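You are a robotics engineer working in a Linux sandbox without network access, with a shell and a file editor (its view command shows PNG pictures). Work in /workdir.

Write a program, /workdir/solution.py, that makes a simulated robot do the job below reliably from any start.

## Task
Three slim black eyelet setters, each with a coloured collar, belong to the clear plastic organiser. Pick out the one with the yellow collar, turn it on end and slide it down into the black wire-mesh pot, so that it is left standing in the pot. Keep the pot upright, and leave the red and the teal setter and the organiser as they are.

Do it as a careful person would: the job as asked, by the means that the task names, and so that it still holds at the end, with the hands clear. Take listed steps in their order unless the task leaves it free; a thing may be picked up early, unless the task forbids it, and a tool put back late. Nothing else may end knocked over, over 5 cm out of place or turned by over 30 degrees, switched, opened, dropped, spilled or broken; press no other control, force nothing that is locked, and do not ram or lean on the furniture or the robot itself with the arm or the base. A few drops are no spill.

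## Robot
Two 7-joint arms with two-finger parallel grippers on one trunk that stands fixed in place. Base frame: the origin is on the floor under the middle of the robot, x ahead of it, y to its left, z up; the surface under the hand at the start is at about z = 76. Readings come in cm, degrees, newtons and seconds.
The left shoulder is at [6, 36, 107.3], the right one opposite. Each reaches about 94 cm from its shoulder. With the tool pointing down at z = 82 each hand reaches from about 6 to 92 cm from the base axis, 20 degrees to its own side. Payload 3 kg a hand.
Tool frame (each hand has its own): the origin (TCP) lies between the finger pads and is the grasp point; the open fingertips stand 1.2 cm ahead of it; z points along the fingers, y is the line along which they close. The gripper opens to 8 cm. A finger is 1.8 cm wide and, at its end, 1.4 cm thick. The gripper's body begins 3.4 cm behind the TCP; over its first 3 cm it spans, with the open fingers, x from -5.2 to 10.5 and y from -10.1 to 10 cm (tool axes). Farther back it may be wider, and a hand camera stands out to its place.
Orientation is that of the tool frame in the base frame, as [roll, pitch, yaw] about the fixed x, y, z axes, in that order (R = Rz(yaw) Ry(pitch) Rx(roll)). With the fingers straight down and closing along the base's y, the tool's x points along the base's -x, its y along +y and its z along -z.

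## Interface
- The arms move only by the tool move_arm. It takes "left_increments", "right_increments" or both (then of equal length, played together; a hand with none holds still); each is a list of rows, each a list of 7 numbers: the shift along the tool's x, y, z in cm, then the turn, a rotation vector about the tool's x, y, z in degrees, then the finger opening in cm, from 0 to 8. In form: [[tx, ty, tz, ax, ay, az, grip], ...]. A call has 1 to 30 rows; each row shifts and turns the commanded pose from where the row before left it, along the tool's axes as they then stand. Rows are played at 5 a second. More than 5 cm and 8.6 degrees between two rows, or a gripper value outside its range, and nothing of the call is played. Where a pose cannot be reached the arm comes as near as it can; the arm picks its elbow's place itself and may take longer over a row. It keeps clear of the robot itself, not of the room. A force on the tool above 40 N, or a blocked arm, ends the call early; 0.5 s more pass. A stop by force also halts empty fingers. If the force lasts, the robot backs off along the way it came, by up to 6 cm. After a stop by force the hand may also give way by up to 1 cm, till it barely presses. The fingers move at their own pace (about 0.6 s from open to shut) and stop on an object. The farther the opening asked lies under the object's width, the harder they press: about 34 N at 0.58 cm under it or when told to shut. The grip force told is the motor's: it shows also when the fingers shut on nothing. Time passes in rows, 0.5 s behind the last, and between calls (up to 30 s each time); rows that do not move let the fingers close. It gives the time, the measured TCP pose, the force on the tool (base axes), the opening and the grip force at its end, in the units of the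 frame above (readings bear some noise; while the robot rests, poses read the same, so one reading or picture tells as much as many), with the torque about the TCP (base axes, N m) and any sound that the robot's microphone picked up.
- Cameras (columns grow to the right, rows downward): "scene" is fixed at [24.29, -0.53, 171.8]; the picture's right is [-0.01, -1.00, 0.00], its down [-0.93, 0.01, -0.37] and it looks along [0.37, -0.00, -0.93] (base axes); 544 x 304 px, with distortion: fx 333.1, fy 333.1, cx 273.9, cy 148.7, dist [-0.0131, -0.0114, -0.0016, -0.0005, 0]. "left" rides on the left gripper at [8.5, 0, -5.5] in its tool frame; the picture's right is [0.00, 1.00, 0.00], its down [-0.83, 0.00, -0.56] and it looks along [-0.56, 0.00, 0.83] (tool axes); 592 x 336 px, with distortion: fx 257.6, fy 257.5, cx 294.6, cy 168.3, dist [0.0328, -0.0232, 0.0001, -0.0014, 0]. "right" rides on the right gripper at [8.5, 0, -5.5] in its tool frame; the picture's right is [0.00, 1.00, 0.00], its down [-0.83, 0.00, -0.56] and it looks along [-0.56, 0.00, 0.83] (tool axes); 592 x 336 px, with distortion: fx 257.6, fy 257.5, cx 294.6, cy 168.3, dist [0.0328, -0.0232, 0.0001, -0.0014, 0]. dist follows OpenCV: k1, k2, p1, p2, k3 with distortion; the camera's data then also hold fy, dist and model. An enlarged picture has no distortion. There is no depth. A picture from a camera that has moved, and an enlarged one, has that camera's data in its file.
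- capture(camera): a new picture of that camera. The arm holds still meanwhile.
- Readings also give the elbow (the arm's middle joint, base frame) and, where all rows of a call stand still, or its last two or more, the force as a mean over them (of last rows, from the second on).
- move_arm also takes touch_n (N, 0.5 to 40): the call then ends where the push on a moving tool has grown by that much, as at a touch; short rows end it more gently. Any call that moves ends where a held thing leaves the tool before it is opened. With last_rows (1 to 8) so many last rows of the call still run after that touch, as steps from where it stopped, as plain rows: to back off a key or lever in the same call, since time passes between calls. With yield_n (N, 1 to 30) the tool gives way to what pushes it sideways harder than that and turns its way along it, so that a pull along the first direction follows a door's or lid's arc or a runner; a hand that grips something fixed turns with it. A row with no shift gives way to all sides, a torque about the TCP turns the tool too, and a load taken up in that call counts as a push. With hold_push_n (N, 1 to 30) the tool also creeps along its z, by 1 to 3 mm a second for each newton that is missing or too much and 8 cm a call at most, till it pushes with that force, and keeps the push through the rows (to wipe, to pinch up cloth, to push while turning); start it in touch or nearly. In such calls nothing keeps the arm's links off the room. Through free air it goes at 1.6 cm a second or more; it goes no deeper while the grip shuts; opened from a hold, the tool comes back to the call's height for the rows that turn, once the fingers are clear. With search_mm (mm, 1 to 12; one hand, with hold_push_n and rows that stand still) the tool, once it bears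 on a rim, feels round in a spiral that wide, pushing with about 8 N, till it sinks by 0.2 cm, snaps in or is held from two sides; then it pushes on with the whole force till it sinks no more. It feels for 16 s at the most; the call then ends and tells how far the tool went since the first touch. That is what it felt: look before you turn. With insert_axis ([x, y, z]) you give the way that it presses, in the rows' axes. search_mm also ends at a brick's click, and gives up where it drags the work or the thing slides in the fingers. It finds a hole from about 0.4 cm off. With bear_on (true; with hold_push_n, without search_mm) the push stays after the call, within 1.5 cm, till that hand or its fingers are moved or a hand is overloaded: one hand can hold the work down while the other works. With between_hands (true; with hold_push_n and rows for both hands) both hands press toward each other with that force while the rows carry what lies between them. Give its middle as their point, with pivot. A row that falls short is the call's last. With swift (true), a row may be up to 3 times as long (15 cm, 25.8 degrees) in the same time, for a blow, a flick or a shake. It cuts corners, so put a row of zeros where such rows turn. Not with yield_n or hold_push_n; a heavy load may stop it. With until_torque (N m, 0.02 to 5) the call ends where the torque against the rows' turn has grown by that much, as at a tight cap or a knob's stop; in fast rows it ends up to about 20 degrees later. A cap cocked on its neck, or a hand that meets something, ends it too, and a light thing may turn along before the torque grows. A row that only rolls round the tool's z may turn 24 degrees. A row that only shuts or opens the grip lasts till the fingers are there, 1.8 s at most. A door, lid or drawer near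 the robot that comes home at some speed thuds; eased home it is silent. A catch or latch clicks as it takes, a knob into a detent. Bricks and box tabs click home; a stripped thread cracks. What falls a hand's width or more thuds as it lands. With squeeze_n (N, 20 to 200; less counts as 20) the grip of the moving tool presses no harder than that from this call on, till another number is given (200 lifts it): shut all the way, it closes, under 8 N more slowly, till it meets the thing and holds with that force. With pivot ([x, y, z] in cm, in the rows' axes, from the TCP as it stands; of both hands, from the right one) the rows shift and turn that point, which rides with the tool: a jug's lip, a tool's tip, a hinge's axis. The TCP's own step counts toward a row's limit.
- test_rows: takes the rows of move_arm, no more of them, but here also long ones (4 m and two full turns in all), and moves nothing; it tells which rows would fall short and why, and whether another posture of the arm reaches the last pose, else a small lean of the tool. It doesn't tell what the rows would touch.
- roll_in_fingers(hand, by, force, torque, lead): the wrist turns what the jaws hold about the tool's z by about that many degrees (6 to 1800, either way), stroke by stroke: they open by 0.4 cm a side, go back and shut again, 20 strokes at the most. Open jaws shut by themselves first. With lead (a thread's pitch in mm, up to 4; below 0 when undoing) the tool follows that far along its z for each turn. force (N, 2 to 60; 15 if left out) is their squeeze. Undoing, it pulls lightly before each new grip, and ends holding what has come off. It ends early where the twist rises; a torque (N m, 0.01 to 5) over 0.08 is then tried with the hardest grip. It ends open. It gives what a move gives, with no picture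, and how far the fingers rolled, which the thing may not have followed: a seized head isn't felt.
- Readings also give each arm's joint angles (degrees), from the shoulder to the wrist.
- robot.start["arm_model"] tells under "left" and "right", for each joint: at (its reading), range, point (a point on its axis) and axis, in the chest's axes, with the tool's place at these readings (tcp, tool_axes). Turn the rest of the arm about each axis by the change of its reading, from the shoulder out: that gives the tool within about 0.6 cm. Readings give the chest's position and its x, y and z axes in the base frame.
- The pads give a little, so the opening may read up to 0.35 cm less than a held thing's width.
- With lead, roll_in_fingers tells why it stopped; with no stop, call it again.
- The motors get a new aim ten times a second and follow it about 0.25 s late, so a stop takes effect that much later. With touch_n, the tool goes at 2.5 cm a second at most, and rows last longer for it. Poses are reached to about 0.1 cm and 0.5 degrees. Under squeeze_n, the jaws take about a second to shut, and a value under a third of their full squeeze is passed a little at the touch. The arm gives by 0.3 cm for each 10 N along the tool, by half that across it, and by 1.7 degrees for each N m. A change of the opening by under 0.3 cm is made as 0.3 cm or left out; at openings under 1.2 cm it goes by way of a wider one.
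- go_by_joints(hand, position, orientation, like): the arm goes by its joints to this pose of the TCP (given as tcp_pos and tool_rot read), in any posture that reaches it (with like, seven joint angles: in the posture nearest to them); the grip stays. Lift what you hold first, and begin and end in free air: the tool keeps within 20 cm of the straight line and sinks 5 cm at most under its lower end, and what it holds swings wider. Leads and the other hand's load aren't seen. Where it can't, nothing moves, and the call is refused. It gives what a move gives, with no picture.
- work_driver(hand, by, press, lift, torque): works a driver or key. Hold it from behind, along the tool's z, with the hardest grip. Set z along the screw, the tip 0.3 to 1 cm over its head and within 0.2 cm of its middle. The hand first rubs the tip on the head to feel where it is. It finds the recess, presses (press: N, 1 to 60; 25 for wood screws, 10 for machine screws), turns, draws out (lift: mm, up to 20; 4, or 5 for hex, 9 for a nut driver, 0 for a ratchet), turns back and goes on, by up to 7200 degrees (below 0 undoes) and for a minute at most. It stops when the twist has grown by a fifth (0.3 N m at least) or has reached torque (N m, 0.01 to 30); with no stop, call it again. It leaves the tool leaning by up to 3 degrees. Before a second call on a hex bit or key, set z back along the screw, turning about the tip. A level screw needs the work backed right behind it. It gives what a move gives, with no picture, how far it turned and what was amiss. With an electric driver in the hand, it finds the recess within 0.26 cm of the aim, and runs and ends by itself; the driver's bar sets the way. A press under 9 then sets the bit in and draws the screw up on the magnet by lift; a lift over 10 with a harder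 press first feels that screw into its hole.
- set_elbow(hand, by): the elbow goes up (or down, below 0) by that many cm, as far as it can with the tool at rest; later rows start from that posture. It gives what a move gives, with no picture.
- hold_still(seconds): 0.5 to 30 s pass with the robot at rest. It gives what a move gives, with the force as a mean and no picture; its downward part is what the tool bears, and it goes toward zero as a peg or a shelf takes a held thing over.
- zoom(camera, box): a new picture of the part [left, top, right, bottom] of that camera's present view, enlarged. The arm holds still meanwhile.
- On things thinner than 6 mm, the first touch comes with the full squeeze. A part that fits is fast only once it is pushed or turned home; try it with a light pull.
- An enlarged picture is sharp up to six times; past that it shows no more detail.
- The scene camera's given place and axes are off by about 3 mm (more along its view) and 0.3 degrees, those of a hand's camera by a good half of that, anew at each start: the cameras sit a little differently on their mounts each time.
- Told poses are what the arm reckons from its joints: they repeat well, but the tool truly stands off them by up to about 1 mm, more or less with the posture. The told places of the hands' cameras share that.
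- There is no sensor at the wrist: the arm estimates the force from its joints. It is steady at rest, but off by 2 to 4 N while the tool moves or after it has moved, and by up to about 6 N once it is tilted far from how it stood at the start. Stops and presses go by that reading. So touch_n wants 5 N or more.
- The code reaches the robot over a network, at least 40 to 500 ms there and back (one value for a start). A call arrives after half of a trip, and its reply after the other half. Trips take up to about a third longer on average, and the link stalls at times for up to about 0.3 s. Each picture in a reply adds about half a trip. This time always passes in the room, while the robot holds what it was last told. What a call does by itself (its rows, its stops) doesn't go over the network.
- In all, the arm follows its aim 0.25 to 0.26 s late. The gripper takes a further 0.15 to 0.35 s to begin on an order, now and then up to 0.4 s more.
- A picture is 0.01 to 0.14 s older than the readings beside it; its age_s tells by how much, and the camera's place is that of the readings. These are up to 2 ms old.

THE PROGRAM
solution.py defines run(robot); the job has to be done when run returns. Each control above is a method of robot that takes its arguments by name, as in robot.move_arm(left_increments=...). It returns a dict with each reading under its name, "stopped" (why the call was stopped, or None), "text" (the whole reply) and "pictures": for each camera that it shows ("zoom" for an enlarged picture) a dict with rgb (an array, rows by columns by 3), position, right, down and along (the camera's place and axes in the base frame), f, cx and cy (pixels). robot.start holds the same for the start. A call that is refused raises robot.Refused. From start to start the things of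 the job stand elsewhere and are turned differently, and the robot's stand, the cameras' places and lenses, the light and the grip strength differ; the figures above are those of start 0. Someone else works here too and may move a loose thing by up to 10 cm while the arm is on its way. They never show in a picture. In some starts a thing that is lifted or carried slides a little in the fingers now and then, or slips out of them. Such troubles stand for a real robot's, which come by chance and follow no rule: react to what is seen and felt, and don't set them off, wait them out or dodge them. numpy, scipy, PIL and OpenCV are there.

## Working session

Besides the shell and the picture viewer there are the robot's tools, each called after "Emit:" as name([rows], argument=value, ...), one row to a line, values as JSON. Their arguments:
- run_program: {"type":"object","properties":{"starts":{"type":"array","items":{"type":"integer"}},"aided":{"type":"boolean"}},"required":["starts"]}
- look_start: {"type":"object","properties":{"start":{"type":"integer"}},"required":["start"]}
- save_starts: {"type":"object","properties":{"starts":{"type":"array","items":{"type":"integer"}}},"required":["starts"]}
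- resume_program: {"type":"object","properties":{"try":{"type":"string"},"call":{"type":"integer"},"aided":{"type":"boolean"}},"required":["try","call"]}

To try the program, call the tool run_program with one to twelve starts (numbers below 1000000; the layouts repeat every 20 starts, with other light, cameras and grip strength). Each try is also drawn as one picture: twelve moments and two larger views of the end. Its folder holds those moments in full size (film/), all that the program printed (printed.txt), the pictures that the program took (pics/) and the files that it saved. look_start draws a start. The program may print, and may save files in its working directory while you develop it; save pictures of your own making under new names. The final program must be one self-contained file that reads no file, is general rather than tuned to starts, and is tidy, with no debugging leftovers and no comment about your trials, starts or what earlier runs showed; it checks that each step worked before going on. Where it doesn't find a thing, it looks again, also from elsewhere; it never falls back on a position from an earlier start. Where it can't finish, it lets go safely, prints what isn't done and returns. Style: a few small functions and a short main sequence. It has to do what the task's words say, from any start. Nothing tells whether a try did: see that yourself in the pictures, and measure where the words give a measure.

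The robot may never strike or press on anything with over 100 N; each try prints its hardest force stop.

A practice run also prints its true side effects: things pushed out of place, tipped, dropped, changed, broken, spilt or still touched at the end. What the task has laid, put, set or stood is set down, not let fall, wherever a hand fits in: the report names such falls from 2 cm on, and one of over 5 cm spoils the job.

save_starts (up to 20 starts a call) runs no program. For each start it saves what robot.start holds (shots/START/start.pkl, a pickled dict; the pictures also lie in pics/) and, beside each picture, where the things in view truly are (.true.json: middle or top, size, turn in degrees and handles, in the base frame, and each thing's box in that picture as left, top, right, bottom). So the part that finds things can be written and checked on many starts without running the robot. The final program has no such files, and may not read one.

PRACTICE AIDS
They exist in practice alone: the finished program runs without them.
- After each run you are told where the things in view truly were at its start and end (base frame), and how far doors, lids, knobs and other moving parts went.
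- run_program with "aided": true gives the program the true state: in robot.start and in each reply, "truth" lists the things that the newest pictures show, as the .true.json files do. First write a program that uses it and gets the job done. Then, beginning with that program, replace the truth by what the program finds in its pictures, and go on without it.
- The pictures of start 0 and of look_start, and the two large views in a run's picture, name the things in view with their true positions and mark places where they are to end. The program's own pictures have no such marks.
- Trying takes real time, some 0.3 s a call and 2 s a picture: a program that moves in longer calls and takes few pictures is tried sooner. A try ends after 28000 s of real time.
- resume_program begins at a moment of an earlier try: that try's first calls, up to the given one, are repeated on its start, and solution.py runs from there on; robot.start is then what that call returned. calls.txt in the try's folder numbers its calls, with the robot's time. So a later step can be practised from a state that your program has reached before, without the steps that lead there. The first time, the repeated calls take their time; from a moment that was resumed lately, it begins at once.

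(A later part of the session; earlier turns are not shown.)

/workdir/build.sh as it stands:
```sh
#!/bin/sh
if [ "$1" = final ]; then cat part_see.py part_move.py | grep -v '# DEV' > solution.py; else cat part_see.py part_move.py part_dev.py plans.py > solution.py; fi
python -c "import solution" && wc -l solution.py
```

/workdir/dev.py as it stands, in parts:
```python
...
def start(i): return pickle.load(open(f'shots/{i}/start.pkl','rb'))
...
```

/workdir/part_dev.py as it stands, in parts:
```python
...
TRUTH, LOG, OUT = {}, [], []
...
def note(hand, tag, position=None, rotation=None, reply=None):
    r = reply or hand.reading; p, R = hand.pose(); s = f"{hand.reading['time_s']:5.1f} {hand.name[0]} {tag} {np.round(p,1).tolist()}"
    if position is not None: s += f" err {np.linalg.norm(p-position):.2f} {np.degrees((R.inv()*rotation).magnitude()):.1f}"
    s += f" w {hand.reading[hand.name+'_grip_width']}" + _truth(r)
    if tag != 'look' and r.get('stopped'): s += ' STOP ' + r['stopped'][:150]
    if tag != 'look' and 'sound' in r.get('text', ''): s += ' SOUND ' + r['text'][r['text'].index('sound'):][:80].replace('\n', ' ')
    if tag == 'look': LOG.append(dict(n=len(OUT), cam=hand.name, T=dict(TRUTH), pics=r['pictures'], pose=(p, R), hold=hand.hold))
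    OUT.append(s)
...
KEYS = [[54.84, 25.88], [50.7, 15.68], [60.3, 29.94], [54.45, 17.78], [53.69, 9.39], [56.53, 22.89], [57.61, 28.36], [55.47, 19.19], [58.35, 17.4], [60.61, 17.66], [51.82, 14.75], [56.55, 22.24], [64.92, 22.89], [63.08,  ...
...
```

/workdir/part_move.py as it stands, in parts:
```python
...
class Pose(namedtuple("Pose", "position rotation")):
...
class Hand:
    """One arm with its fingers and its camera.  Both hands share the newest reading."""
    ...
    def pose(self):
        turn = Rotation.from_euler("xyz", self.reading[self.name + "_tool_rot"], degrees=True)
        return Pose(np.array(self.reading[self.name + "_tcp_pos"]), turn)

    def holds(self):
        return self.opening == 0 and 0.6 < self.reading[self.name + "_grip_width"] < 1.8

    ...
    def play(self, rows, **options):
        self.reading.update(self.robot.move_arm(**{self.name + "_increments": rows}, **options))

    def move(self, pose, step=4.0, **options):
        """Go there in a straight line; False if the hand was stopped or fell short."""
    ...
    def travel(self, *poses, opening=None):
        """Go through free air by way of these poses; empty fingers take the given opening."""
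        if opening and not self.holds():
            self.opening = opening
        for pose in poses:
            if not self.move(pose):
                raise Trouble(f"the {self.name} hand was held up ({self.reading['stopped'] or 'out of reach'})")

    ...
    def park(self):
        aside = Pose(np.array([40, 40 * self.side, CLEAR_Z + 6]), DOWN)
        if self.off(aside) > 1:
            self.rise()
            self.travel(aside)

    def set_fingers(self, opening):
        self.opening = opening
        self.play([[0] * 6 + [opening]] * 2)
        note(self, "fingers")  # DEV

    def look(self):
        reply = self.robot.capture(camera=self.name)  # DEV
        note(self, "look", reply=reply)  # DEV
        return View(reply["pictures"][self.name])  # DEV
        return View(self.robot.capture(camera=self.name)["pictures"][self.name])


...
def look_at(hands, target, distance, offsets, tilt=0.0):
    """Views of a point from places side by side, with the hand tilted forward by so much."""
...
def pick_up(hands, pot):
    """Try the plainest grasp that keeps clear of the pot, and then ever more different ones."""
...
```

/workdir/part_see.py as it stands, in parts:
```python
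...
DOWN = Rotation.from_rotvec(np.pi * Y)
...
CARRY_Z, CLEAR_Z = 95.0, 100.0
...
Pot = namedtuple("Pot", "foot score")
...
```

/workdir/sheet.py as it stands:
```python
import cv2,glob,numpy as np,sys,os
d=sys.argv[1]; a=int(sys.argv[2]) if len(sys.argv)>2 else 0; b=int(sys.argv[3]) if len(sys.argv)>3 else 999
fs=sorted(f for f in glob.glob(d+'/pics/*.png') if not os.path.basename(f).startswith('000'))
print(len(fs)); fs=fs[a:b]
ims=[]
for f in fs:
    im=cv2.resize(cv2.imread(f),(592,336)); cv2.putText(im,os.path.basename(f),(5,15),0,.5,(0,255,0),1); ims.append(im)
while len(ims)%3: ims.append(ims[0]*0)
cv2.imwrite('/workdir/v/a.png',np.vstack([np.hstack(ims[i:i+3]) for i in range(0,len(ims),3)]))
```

Emit:
run_program(starts=[0,1,2,5,6,14], aided=true)

```text
start 0: the program ran to its end; ended at 155 s after 92 calls; force stops 0; side effects: none; picture: runs/008_start0/film.png
truly, at the start (base frame, cm): yellow eyelet setter middle [81.5, 6.2, 84.0], turned -90.0 degrees; tool pot middle [51.1, -4.7, 80.9], turned -84.0 degrees; setting mat middle [68.0, -23.5, 76.1], turned -89.0 degrees; eyelet pot lid middle [64.9, -1.1, 78.8], turned -90.0 degrees; torn envelope middle [64.7, 21.0, 78.2], turned -90.0 degrees; green button middle [64.9, 23.2, 77.4], turned -70.0 degrees; gem jar lid middle [62.9, 15.3, 78.2], turned -90.0 degrees; maroon button middle [66.0, 23.1, 77.4], turned -70.0 degrees; purple gem jar middle [64.2, 15.3, 78.2], turned -90.0 degrees; eyelet pot middle [64.7, -1.1, 77.5], turned -90.0 degrees; brad box middle [65.0, 21.2, 76.7], turned -90.0 degrees; topaz gem jar middle [66.2, 15.3, 78.2], turned -90.0 degrees; amber gem jar middle [68.2, 15.3, 78.2], turned -90.0 degrees; eyelet dish middle [70.0, -43.0, 77.2],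 turned -90.0 degrees; red eyelet setter middle [82.4, 20.8, 84.2], turned -90.0 degrees; pewter flower snap box middle [70.5, -1.2, 77.3], turned -90.0 degrees
truly, at the end (base frame, cm): yellow eyelet setter middle [52.9, -4.7, 81.0], turned 179.0 degrees; tool pot middle [51.1, -4.7, 80.9], turned -84.0 degrees; black eyelet middle [68.4, -43.4, 77.0], turned -90.0 degrees; torn envelope middle [64.7, 21.0, 78.2], turned -90.0 degrees; eyelet dish middle [70.0, -43.0, 77.2], turned -90.0 degrees; nickel eyelet middle [70.3, -41.8, 77.0], turned -90.0 degrees; maroon button middle [65.9, 23.2, 77.4], turned -70.0 degrees; brass eyelet middle [70.7, -44.5, 77.0], turned -90.0 degrees; press lever middle [75.1, 59.0, 90.2], turned to -48.0 degrees (shut -48.0, open 1.0); copper eyelet middle [71.7, -42.8, 77.0], turned -90.0 degrees; yellow setter grip middle [53.9, -4.7, 85.4], slid to -0.0 (shut 0.0, open 4.0); setting mat middle [68.0, -23.5, 76.1], turned -89.0 degrees; purple gem jar middle [64.2, 15.3, 78.2], turned -90.0 degrees
truly, parts that move: press lever turns from -48 (shut) to 1 (open) degrees: -48 at the start, -48 to -48 on the way, -48 at the end; yellow setter grip slides from 0 (shut) to 40 (open) mm: -0 at the start, -0 to 0.4 on the way, -0 at the end; teal setter grip slides from 0 (shut) to 40 (open) mm: -0 at the start, -0 to -0 on the way, -0 at the end; organiser lid turns from 0 (shut) to 144 (open) degrees: 144.1 at the start, 144.1 to 144.5 on the way, 144.5 at the end; red setter grip slides from 0 (shut) to 40 (open) mm: -0 at the start, -0 to -0 on the way, -0 at the end
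Looking afresh: forced drop
Done.

start 1: the program ran to its end; ended at 112 s after 61 calls; force stops 0; side effects: none; picture: runs/008_start1/film.png
truly, at the start (base frame, cm): yellow eyelet setter middle [86.5, 1.2, 84.0], turned -90.0 degrees; tool pot middle [54.0, -27.4, 80.9], turned -34.0 degrees; setting mat middle [73.0, -28.5, 76.1], turned -88.0 degrees; eyelet pot lid middle [69.9, -6.1, 78.8], turned -90.0 degrees; eyelet dish middle [75.0, -48.0, 77.2], turned -90.0 degrees; gem jar lid middle [67.9, 10.3, 78.2], turned -90.0 degrees; torn envelope middle [69.7, 16.0, 78.2], turned -90.0 degrees; eyelet pot middle [69.7, -6.1, 77.5], turned -90.0 degrees; purple gem jar middle [69.2, 10.3, 78.2], turned -90.0 degrees; topaz gem jar middle [71.2, 10.3, 78.2], turned -90.0 degrees; maroon button middle [71.0, 18.2, 77.4], turned -70.0 degrees; brad box middle [69.9, 16.2, 76.7], turned -90.0 degrees; pewter flower snap box middle [75.5, -6.2, 77.3], turned -90.0 degrees; letter charm middle [68.3, 6.6, 76.3], turned -90.0 degrees; amber gem jar middle [73.2, 10.3, 78.2], turned -90.0 degrees; ribbon slide middle [70.7, 4.8, 76.3], turned -90.0 degrees
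truly, at the end (base frame, cm): yellow eyelet setter middle [55.8, -27.4, 81.0], turned 178.0 degrees; tool pot middle [54.0, -27.4, 80.9], turned -34.0 degrees; yellow setter grip middle [56.9, -27.6, 85.4], slid to -0.0 (shut 0.0, open 4.0)
truly, parts that move: teal setter grip slides from 0 (shut) to 40 (open) mm: -0 at the start, -0 to -0 on the way, -0 at the end; organiser lid turns from 0 (shut) to 144 (open) degrees: 144.1 at the start, 144.1 to 144.3 on the way, 144.3 at the end; yellow setter grip slides from 0 (shut) to 40 (open) mm: -0 at the start, -0 to 0.3 on the way, -0 at the end; red setter grip slides from 0 (shut) to 40 (open) mm: -0 at the start, -0 to -0 on the way, -0 at the end
Done.

start 2: the program ran to its end; ended at 1349 s after 906 calls; force stops 0; side effects: setter medium was pushed out of place; setter small was pushed out of place; organiser lid was changed; picture: runs/008_start2/film.png
truly, at the start (base frame, cm): yellow eyelet setter middle [81.5, 6.2, 84.0], turned -90.0 degrees; tool pot middle [42.5, -3.0, 80.9], turned 17.0 degrees; torn envelope middle [64.7, 21.0, 78.2], turned -90.0 degrees; maroon button middle [66.0, 23.1, 77.4], turned -70.0 degrees; red eyelet setter middle [82.4, 20.8, 84.2], turned -90.0 degrees; brad box middle [65.0, 21.2, 76.7], turned -90.0 degrees; red setter grip middle [86.0, 20.9, 86.8], slid to -0.0 (shut 0.0, open 4.0); gem jar lid middle [62.9, 15.3, 78.2], turned -90.0 degrees; purple gem jar middle [64.2, 15.3, 78.2], turned -90.0 degrees; topaz gem jar middle [66.2, 15.3, 78.2], turned -90.0 degrees; teal setter grip middle [80.5, 16.5, 83.3], slid to -0.0 (shut 0.0, open 4.0); seed bead bag middle [73.4, 21.2, 78.8], turned -90.0 degrees; teal eyelet setter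 middle [84.3, 17.3, 85.8], turned 99.0 degrees; amber gem jar middle [68.2, 15.3, 78.2], turned -90.0 degrees; mauve gem jar middle [70.2, 15.3, 78.2], turned -90.0 degrees; leaf charm packet middle [72.5, 21.1, 76.8], turned -90.0 degrees
truly, at the end (base frame, cm): yellow eyelet setter middle [67.5, 11.7, 76.9], turned -98.0 degrees; tool pot middle [42.5, -3.0, 80.9], turned 17.0 degrees; green button middle [64.1, 23.6, 77.4], turned -74.0 degrees; torn envelope middle [63.8, 21.4, 78.2], turned -94.0 degrees; maroon button middle [65.2, 23.5, 77.4], turned -74.0 degrees; eyelet dish middle [70.0, -43.0, 77.2], turned -90.0 degrees; brad box middle [64.0, 21.6, 76.7], turned -94.0 degrees; gem jar lid middle [61.8, 16.9, 78.2], turned -94.0 degrees; black button middle [66.3, 23.4, 77.3], turned -74.0 degrees; press lever middle [75.1, 59.0, 90.2], turned to -48.0 degrees (shut -48.0, open 1.0); purple gem jar middle [63.1, 16.8, 78.2], turned -94.0 degrees; setting mat middle [68.0, -23.5, 76.1], turned -89.0 degrees; topaz gem jar middle [65.1, 16.6, 78.2], turned -94.0 degrees
truly, parts that move: red setter grip slides from 0 (shut) to 40 (open) mm: -0 at the start, -0 to -0 on the way, -0 at the end; teal setter grip slides from 0 (shut) to 40 (open) mm: -0 at the start, -0 to -0 on the way, -0 at the end; press lever turns from -48 (shut) to 1 (open) degrees: -48 at the start, -48 to -48 on the way, -48 at the end; organiser lid turns from 0 (shut) to 144 (open) degrees: 144.1 at the start, 144.1 to 144.7 on the way, 144.7 at the end; yellow setter grip slides from 0 (shut) to 40 (open) mm: -0 at the start, -0 to -0 on the way, -0 at the end; bead scale tare button slides from 0 (shut) to 2 (open) mm: -0 at the start, -0 to -0 on the way, -0 at the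 end
Looking afresh: forced drop
Looking afresh: the setter is no longer where it was
Looking afresh: the yellow setter was not found
Looking afresh: the yellow setter was not found
Looking afresh: the yellow setter was not found
Looking afresh: the fingers could not get at the setter
Looking afresh: the yellow setter was not found
Looking afresh: the yellow setter was not found
Looking afresh: the yellow setter was not found
Looking afresh: the setter is no longer where it was
Looking afresh: the yellow setter was not found
Looking afresh: the yellow setter was not found
Looking afresh: the yellow setter was not found
Looking afresh: the yellow setter was not found
Looking afresh: the yellow setter was not found
Looking afresh: the yellow setter was not found
Not done: the yellow setter was not seen standing in the pot.

start 5: the program ran to its end; ended at 1870 s after 1094 calls; force stops 0; side effects: setter medium was pushed out of place; setter small was pushed out of place; organiser lid was changed; setter large was dropped, not set down; picture: runs/008_start5/film.png
truly, at the start (base frame, cm): yellow eyelet setter middle [81.5, 11.2, 84.0], turned -90.0 degrees; tool pot middle [52.8, -1.1, 80.9], turned 13.0 degrees; setting mat middle [68.0, -18.5, 76.1], turned -89.0 degrees; gem jar lid middle [62.9, 20.3, 78.2], turned -90.0 degrees; purple gem jar middle [64.2, 20.3, 78.2], turned -90.0 degrees; torn envelope middle [64.7, 26.0, 78.2], turned -90.0 degrees; topaz gem jar middle [66.2, 20.3, 78.2], turned -90.0 degrees; amber gem jar middle [68.2, 20.3, 78.2], turned -90.0 degrees; green button middle [64.9, 28.2, 77.4], turned -70.0 degrees; maroon button middle [66.0, 28.1, 77.4], turned -70.0 degrees; brad box middle [65.0,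 26.2, 76.7], turned -90.0 degrees; mauve gem jar middle [70.2, 20.3, 78.2], turned -90.0 degrees; teal setter grip middle [80.5, 21.5, 83.3], slid to -0.0 (shut 0.0, open 4.0); rose gem jar middle [72.2, 20.3, 78.2], turned -90.0 degrees; red eyelet setter middle [82.4, 25.8, 84.2], turned -90.0 degrees; bead organiser middle [70.1, 15.0, 78.7], turned -90.0 degrees
truly, at the end (base frame, cm): yellow eyelet setter middle [69.5, 12.2, 77.0], turned -79.0 degrees; tool pot middle [52.8, -1.1, 80.9], turned 13.0 degrees; torn envelope middle [64.4, 22.7, 78.2], turned -89.0 degrees; maroon button middle [65.5, 24.8, 77.4], turned -70.0 degrees; eyelet dish middle [70.0, -38.0, 77.2], turned -90.0 degrees; brad box middle [64.6, 22.9, 76.7], turned -89.0 degrees; black button middle [66.7, 24.9, 77.3], turned -69.0 degrees; gem jar lid middle [62.8, 16.5, 78.2], turned -82.0 degrees; purple gem jar middle [64.2, 16.7, 78.2], turned -82.0 degrees; bead scale tare button middle [61.4, -66.5, 77.9], slid to -0.0 (shut 0.0, open 0.2); topaz gem jar middle [66.1, 16.9, 78.2], turned -82.0 degrees
truly, parts that move: teal setter grip slides from 0 (shut) to 40 (open) mm: -0 at the start, -0 to -0 on the way, -0 at the end; yellow setter grip slides from 0 (shut) to 40 (open) mm: -0 at the start, -0 to -0 on the way, -0 at the end; organiser lid turns from 0 (shut) to 144 (open) degrees: 144.1 at the start, 144.1 to 190 on the way, 190 at the end; red setter grip slides from 0 (shut) to 40 (open) mm: -0 at the start, -0 to -0 on the way, -0 at the end; bead scale tare button slides from 0 (shut) to 2 (open) mm: -0 at the start, -0 to -0 on the way, -0 at the end; press lever turns from -48 (shut) to 1 (open) degrees: -48 at the start, -48 to -48 on the way, -48 at the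 end
Looking afresh: forced drop
Looking afresh: the setter is no longer where it was
Looking afresh: the setter is no longer where it was
Looking afresh: the setter is no longer where it was
Looking afresh: the setter is no longer where it was
Looking afresh: the setter is no longer where it was
Looking afresh: the setter is no longer where it was
Looking afresh: the setter is no longer where it was
Looking afresh: the setter is no longer where it was
Looking afresh: the yellow setter was not found
Looking afresh: the setter is no longer where it was
Looking afresh: the yellow setter was not found
Looking afresh: the yellow setter was not found
Looking afresh: the setter is no longer where it was
Looking afresh: the yellow setter was not found
Looking afresh: the setter is no longer where it was
Not done: the yellow setter was not seen standing in the pot.

start 6: the program ran to its end; ended at 1001 s after 542 calls; force stops 0; side effects: setter small was pushed out of place; setter medium was pushed out of place; organiser lid was changed; picture: runs/008_start6/film.png
truly, at the start (base frame, cm): yellow eyelet setter middle [76.5, 6.2, 84.0], turned -90.0 degrees; tool pot middle [49.9, -3.5, 80.9], turned 158.0 degrees; torn envelope middle [59.7, 21.0, 78.2], turned -90.0 degrees; brass button middle [58.6, 22.5, 77.4], turned -70.0 degrees; green button middle [59.9, 23.2, 77.4], turned -70.0 degrees; maroon button middle [61.0, 23.1, 77.4], turned -70.0 degrees; red eyelet setter middle [77.4, 20.8, 84.2], turned -90.0 degrees; black button middle [62.1, 23.1, 77.3], turned -70.0 degrees; red setter grip middle [81.0, 20.9, 86.8], slid to -0.0 (shut 0.0, open 4.0); teal eyelet setter middle [79.3, 17.3, 85.8], turned 99.0 degrees; teal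 setter grip middle [75.5, 16.5, 83.3], slid to -0.0 (shut 0.0, open 4.0); brad box middle [60.0, 21.2, 76.7], turned -90.0 degrees; gem jar lid middle [57.9, 15.3, 78.2], turned -90.0 degrees; purple gem jar middle [59.2, 15.3, 78.2], turned -90.0 degrees; seed bead bag middle [68.4, 21.2, 78.8], turned -90.0 degrees; topaz gem jar middle [61.2, 15.3, 78.2], turned -90.0 degrees
truly, at the end (base frame, cm): yellow eyelet setter middle [51.6, -3.5, 81.0], turned 150.0 degrees; tool pot middle [49.9, -3.5, 80.9], turned 158.0 degrees; black eyelet middle [63.4, -43.4, 77.0], turned -90.0 degrees; green button middle [59.3, 23.7, 77.4], turned -74.0 degrees; eyelet dish middle [65.0, -43.0, 77.2], turned -90.0 degrees; nickel eyelet middle [65.3, -41.8, 77.0], turned -90.0 degrees; torn envelope middle [58.9, 21.5, 78.2], turned -94.0 degrees; maroon button middle [60.3, 23.6, 77.4], turned -74.0 degrees; brass eyelet middle [65.7, -44.5, 77.0], turned -90.0 degrees; press lever middle [70.1, 59.0, 90.2], turned to -48.0 degrees (shut -48.0, open 1.0); copper eyelet middle [66.7, -42.8, 77.0], turned -90.0 degrees; brad box middle [59.2, 21.7, 76.7], turned -94.0 degrees; gem jar lid middle [56.9, 16.1, 78.2], turned -94.0 degrees; setting mat middle [63.0, -23.5, 76.1], turned -89.0 degrees; purple gem jar middle [58.2, 16.0, 78.2], turned -94.0 degrees; topaz gem jar middle [60.2, 15.8, 78.2], turned -94.0 degrees
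truly, parts that move: red setter grip slides from 0 (shut) to 40 (open) mm: -0 at the start, -0 to -0 on the way, -0 at the end; teal setter grip slides from 0 (shut) to 40 (open) mm: -0 at the start, -0 to -0 on the way, -0 at the end; press lever turns from -48 (shut) to 1 (open) degrees: -48 at the start, -48 to -48 on the way, -48 at the end; yellow setter grip slides from 0 (shut) to 40 (open) mm: -0 at the start, -0 to -0 on the way, -0 at the end; organiser lid turns from 0 (shut) to 144 (open) degrees: 144.1 at the start, 144.1 to 145 on the way, 145 at the end; bead scale tare button slides from 0 (shut) to 2 (open) mm: -0 at the start, -0 to -0 on the way, -0 at the end
Looking afresh: forced drop
Looking afresh: the yellow setter was not found
Looking afresh: the setter slipped out of the fingers
Looking afresh: the setter slipped out of the fingers
Looking afresh: the setter slipped out of the fingers
Looking afresh: the setter is no longer where it was
Looking afresh: the setter is no longer where it was
Looking afresh: the setter is no longer where it was
Looking afresh: the setter is no longer where it was
Looking afresh: the setter is no longer where it was
Done.

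start 14: the program ran to its end; ended at 1496 s after 889 calls; force stops 0; side effects: none; picture: runs/008_start14/film.png
truly, at the start (base frame, cm): yellow eyelet setter middle [86.5, 1.2, 84.0], turned -90.0 degrees; tool pot middle [48.7, -20.6, 80.9], turned 165.0 degrees; gem jar lid middle [67.9, 10.3, 78.2], turned -90.0 degrees; purple gem jar middle [69.2, 10.3, 78.2], turned -90.0 degrees; topaz gem jar middle [71.2, 10.3, 78.2], turned -90.0 degrees; torn envelope middle [69.7, 16.0, 78.2], turned -90.0 degrees; amber gem jar middle [73.2, 10.3, 78.2], turned -90.0 degrees; teal setter grip middle [85.5, 11.5, 83.3], slid to -0.0 (shut 0.0, open 4.0); mauve gem jar middle [75.2, 10.3, 78.2], turned -90.0 degrees; teal eyelet setter middle [89.3, 12.4, 85.8], turned 99.0 degrees; red eyelet setter middle [87.4, 15.9, 84.2], turned -90.0 degrees; green button middle [69.9, 18.2, 77.4], turned -70.0 degrees; maroon button middle [71.0, 18.2, 77.4], turned -70.0 degrees; rose gem jar middle [77.2, 10.3, 78.2], turned -90.0 degrees; bead organiser middle [75.1, 5.0, 78.7], turned -90.0 degrees; brad box middle [69.9, 16.2, 76.7], turned -90.0 degrees
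truly, at the end (base frame, cm): yellow eyelet setter middle [54.3, -17.7, 76.7], turned 60.0 degrees; tool pot middle [48.7, -20.6, 80.9], turned 165.0 degrees; yellow setter grip middle [58.2, -19.9, 76.7], slid to -0.0 (shut 0.0, open 4.0)
truly, parts that move: teal setter grip slides from 0 (shut) to 40 (open) mm: -0 at the start, -0 to -0 on the way, -0 at the end; organiser lid turns from 0 (shut) to 144 (open) degrees: 144.1 at the start, 144.1 to 144.2 on the way, 144.2 at the end; yellow setter grip slides from 0 (shut) to 40 (open) mm: -0 at the start, -0 to -0 on the way, -0 at the end; red setter grip slides from 0 (shut) to 40 (open) mm: -0 at the start, -0 to -0 on the way, -0 at the end; press lever turns from -48 (shut) to 1 (open) degrees: -48 at the start, -48 to -48 on the way, -48 at the end
Looking afresh: the setter slipped out of the fingers
Looking afresh: the yellow setter was not found
Looking afresh: the yellow setter was not found
Looking afresh: the yellow setter was not found
Looking afresh: the yellow setter was not found
Looking afresh: the yellow setter was not found
Looking afresh: the yellow setter was not found
Looking afresh: the yellow setter was not found
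Looking afresh: the yellow setter was not found
Looking afresh: the yellow setter was not found
Looking afresh: the yellow setter was not found
Looking afresh: the yellow setter was not found
Looking afresh: the yellow setter was not found
Looking afresh: the yellow setter was not found
Looking afresh: the yellow setter was not found
Looking afresh: the yellow setter was not found
Not done: the yellow setter was not seen standing in the pot.
```

```bash
cd /workdir && for s in 2 5 6; do echo == $s; grep -n -A1 -B1 FORCED runs/008_start$s/log.txt | cut -c1-170; done; echo == 14; grep -n -B5 -A45 slipped runs/008_start14/log.txt | grep -v ' look \| move ' | cut -c1-200;  grep -n -B5 slipped runs/008_start14/log.txt | cut -c1-200; grep -c . runs/008_start1/log.txt; tail -22 runs/008_start1/log.txt | cut -c1-170
```

```text
== 2
37- 38.5 l move [81.5, 6.1, 94.9] err 0.11 0.1 w 0.9 yell[81.4, 6.1, 94.4] -89.0/57 tool[42.5, -3.0, 80.9] 17.0/0 lid 144.3
38: 41.9 l FORCED [67.3, 12.5, 95.3] w 0.0 yell[69.0, 11.5, 76.9] -95.0/90 tool[42.5, -3.0, 80.9] 17.0/0
39-      TROUBLE forced drop
== 5
37- 51.0 l move [81.6, 11.1, 95.0] err 0.09 0.1 w 0.93 yell[81.6, 11.1, 94.4] -88.0/57 tool[52.8, -1.1, 80.9] 13.0/0 lid 144.4
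38: 55.3 l FORCED [63.8, 17.5, 95.4] w 0.0 yell[69.5, 15.4, 77.0] -80.0/91 tool[52.8, -1.1, 80.9] 13.0/0
39-      TROUBLE forced drop
== 6
37- 46.6 l move [76.0, 6.1, 94.9] err 0.10 0.1 w 0.9 yell[76.4, 6.1, 94.0] -90.0/57 tool[49.9, -3.5, 80.9] 158.0/0 lid 144.2
38: 51.1 l FORCED [52.7, 18.2, 95.6] w 0.0 yell[60.6, 15.2, 81.6] -85.0/96 tool[49.9, -3.5, 80.9] 158.0/0
39-      TROUBLE forced drop
== 14
52- 75.7 r fingers [46.2, -1.0, 98.1] w 1.33 yell[46.0, 4.8, 94.8] 179.0/60 tool[48.7, -20.6, 80.9] 165.0/0
53- 77.3 l fingers [46.0, 5.9, 95.0] w 3.97 yell[46.0, 4.8, 94.8] 179.0/60 tool[48.7, -20.6, 80.9] 165.0/0
57:      TROUBLE the setter slipped out of the fingers
63-      pot?  pot [48.9, -20.5] score 1.05 ERR 0.21
70-      verify [] [] pot [49.1, -20.5] score 0.71 ERR 0.43
77-      setter?  mid [54.2, -17.3, 77.2] ax [0.86, -0.51, -0.08] score 0.46 ERR ax -0.33 lat 0.51
83-      close  mid [54.7, -17.7, 76.8] ax [0.87, -0.49, -0.03] score 0.34 ERR ax 0.31 lat 0.22
84-      setter?  mid [73.8, 43.4, 91.1] ax [-0.5, -0.63, 0.59] score 0.24 ERR ax -39.95 lat 52.23
90-      setter?  mid [71.4, 41.9, 89.3] ax [-0.56, -0.77, 0.31] score 0.30 ERR ax -51.39 lat 37.00
96-      close  mid [90.8, 17.9, 89.4] ax [0.63, -0.65, -0.42] score 0.16 ERR ax -5.58 lat 52.23
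97-      setter?  mid [72.5, 16.5, 79.0] ax [-0.78, -0.31, 0.54] score 0.19 ERR ax -23.49 lat 30.89
102-      setter?  mid [71.3, -14.5, 91.0] ax [-0.47, 0.88, 0.07] score 0.15 ERR ax -4.24 lat 22.06
52- 75.7 r fingers [46.2, -1.0, 98.1] w 1.33 yell[46.0, 4.8, 94.8] 179.0/60 tool[48.7, -20.6, 80.9] 165.0/0
53- 77.3 l fingers [46.0, 5.9, 95.0] w 3.97 yell[46.0, 4.8, 94.8] 179.0/60 tool[48.7, -20.6, 80.9] 165.0/0
54- 78.8 l move [45.9, 17.4, 102.9] err 0.05 0.1 w 3.97 yell[46.1, 4.8, 94.8] 179.0/60 tool[48.7, -20.6, 80.9] 165.0/0
55- 81.5 r move [46.3, -1.0, 100.0] err 0.02 0.2 w 1.33 yell[46.1, -1.1, 93.2] 179.0/1 tool[48.7, -20.6, 80.9] 165.0/0
56- 83.3 r move [50.4, -20.4, 100.3] err 0.01 0.3 w 0.0 yell[54.3, -17.6, 76.7] 60.0/90 tool[48.7, -20.6, 80.9] 165.0/0 STOP stopped in row 5 (right hand): the held thing left the tool; the commanded 
57:      TROUBLE the setter slipped out of the fingers
75
      over  pot [54.0, -27.5] score 0.77 ERR 0.06
 85.8 r move [55.6, -27.4, 89.5] err 0.09 0.5 w 1.29 yell[55.1, -27.3, 82.6] 178.0/5 tool[54.0, -27.4, 80.9] -34.0/0
 85.8 r look [55.6, -27.4, 89.5] w 1.29 yell[55.1, -27.3, 82.7] 178.0/5 tool[54.0, -27.4, 80.9] -34.0/0
      around  pot [54.0, -27.5] score 0.74 ERR 0.12
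 89.5 r move [55.6, -27.4, 87.8] err 2.43 0.5 w 1.29 yell[55.2, -27.3, 81.1] 178.0/5 tool[54.0, -27.4, 80.9] -34.0/0 STOP stopped in row 11 (right hand): the force on the
 91.0 r fingers [55.6, -27.4, 87.8] w 2.62 yell[55.8, -27.4, 81.0] 178.0/13 tool[54.0, -27.4, 80.9] -34.0/0
 93.2 r move [55.6, -27.4, 100.0] err 0.08 0.0 w 2.62 yell[55.8, -27.4, 81.0] 178.0/13 tool[54.0, -27.4, 80.9] -34.0/0
 97.1 l move [40.0, 40.1, 106.0] err 0.11 0.1 w 4.03 yell[55.8, -27.4, 81.0] 178.0/13 tool[54.0, -27.4, 80.9] -34.0/0
 99.1 r move [35.4, -17.9, 106.1] err 0.13 0.6 w 8.01 yell[55.8, -27.4, 81.0] 178.0/13 tool[54.0, -27.4, 80.9] -34.0/0
 99.1 r look [35.4, -17.9, 106.1] w 8.01 yell[55.8, -27.4, 81.0] 178.0/13 tool[54.0, -27.4, 80.9] -34.0/0
101.4 r move [35.4, -2.0, 106.4] err 0.19 0.4 w 8.01 yell[55.8, -27.4, 81.0] 178.0/13 tool[54.0, -27.4, 80.9] -34.0/0
101.4 r look [35.4, -2.0, 106.4] w 8.01 yell[55.8, -27.4, 81.0] 178.0/13 tool[54.0, -27.4, 80.9] -34.0/0
      pot?  pot [54.2, -27.7] score 0.99 ERR 0.33
105.4 r move [51.5, -31.7, 98.8] err 0.16 0.5 w 8.01 yell[55.8, -27.4, 81.0] 178.0/13 tool[54.0, -27.4, 80.9] -34.0/0
105.4 r look [51.5, -31.7, 98.8] w 8.01 yell[55.8, -27.4, 81.0] 178.0/13 tool[54.0, -27.4, 80.9] -34.0/0
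107.0 r move [51.4, -27.6, 98.8] err 0.08 0.6 w 8.01 yell[55.8, -27.4, 81.0] 178.0/13 tool[54.0, -27.4, 80.9] -34.0/0
107.0 r look [51.4, -27.6, 98.8] w 8.01 yell[55.8, -27.4, 81.0] 178.0/13 tool[54.0, -27.4, 80.9] -34.0/0
108.5 r move [51.4, -23.7, 98.9] err 0.06 0.4 w 8.01 yell[55.8, -27.4, 81.0] 178.0/13 tool[54.0, -27.4, 80.9] -34.0/0
108.5 r look [51.4, -23.7, 98.9] w 8.01 yell[55.8, -27.4, 81.0] 178.0/13 tool[54.0, -27.4, 80.9] -34.0/0
      verify [[0.51, 0.11, 2.53]] [[1.0, 1.0, 1.0]] pot [54.2, -27.5] score 0.86 ERR 0.24
110.3 r move [51.4, -23.7, 100.0] err 0.05 0.2 w 8.01 yell[55.8, -27.4, 81.0] 178.0/13 tool[54.0, -27.4, 80.9] -34.0/0
112.3 r move [40.0, -40.0, 106.0] err 0.07 0.3 w 8.01 yell[55.8, -27.4, 81.0] 178.0/13 tool[54.0, -27.4, 80.9] -34.0/0
```

```bash
cd /workdir && ls runs/008_start14/pics | grep png | head -40 | tr '\n' ' '; python sheet.py runs/008_start14 12 24
```

```text
000_left.png 000_right.png 000_scene.png 003_right.png 006_right.png 008_right.png 010_right.png 013_right.png 018_left.png 020_left.png 023_left.png 025_left.png 035_left.png 046_right.png 048_right.png 062_right.png 064_right.png 067_right.png 069_right.png 071_right.png 076_left.png 079_left.png 083_right.png 085_right.png 089_right.png 091_right.png 095_left.png 097_left.png 100_left.png 102_left.png 106_right.png 108_right.png 111_right.png 113_right.png 116_left.png 119_left.png 122_right.png 124_right.png 127_right.png 129_right.png 361
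```

View /workdir/v/a.png

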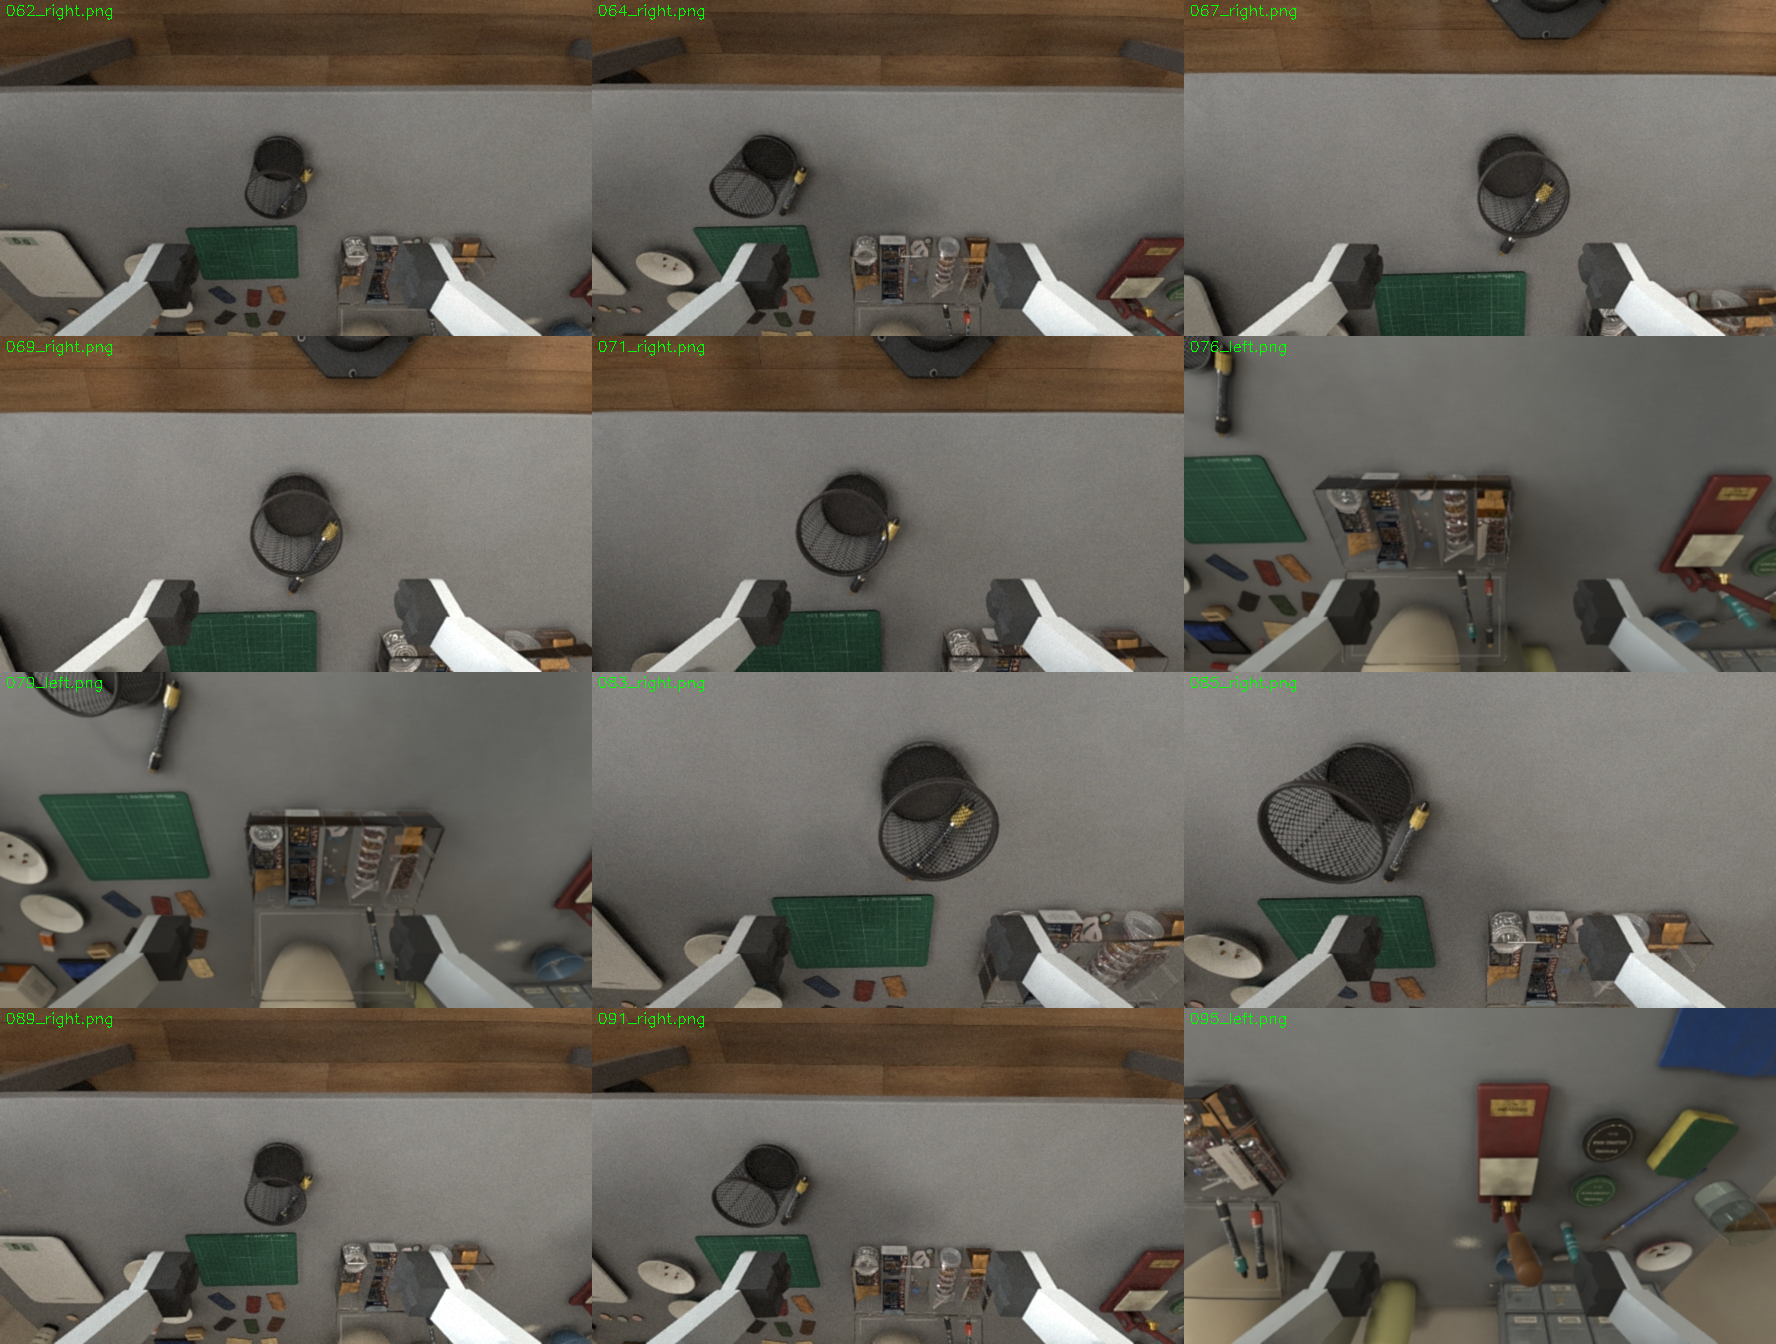

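```bash
cd /workdir && cat > plans.py <<'E'
# experiment: (dx, z, yaw in degrees at release, speed along -x per row)
EXP = {0: (0, 88.5, 90, 0), 2: (0, 88.5, 45, 0), 5: (-3, 89, 45, 0), 6: (-3, 89, 90, 0), 7: (-7, 89, 45, 4), 8: (-10, 89, 90, 4), 11: (0, 88.5, 25, 0), 12: (-7, 89, 90, 4)}
PLANS = {}
def _run(robot):
    reading = dict(robot.start)
    hands = Hand(robot, "left", reading), Hand(robot, "right", reading)
    i = int(np.linalg.norm(np.array(KEYS) - robot.start['left_tcp_pos'][:2], axis=1).argmin())
    dx, z, yaw, speed = EXP[i]
    global CARRY_Z
    pot = Pot(np.array([40, -20, 76.]), 1)
    rise = Hand.rise
    Hand.rise = lambda self, height=CLEAR_Z: rise(self, z if self.holds() else height)
    pick_up(hands, pot)
    hand = hands[0]; p = hand.pose()
    goal = Pose(np.array([p.position[0] + dx + speed * 2, p.position[1], z]), p.rotation * Rotation.from_rotvec(np.radians(yaw) * Z))
    hand.move(goal)
    if speed:
        rows = hand.rows([Pose(goal.position - 4.9 * speed * X, goal.rotation)], speed, 0.12)
        hand.play([r[:6] + [0 if k < 1 else 3] for k, r in enumerate(rows)]); hand.opening = 3
    else: hand.set_fingers(3)
    note(hand, 'FORCED')
    hand.rise()
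    t = np.array(TRUTH['yellow eyelet setter']['centre'])
    look_at(hands, t, 22, (5, -5), 0.25)
    if i == 0:
        hands[0].park()
        hands[1].travel(Pose(np.array([70, -18, 95.]), Rotation.from_euler('xyz', [0, -0.3, 1.3]) * DOWN))
        hands[1].look(); robot.zoom(camera='right', box=[196, 112, 396, 224])
E
./build.sh
```

```text
699 solution.py
```

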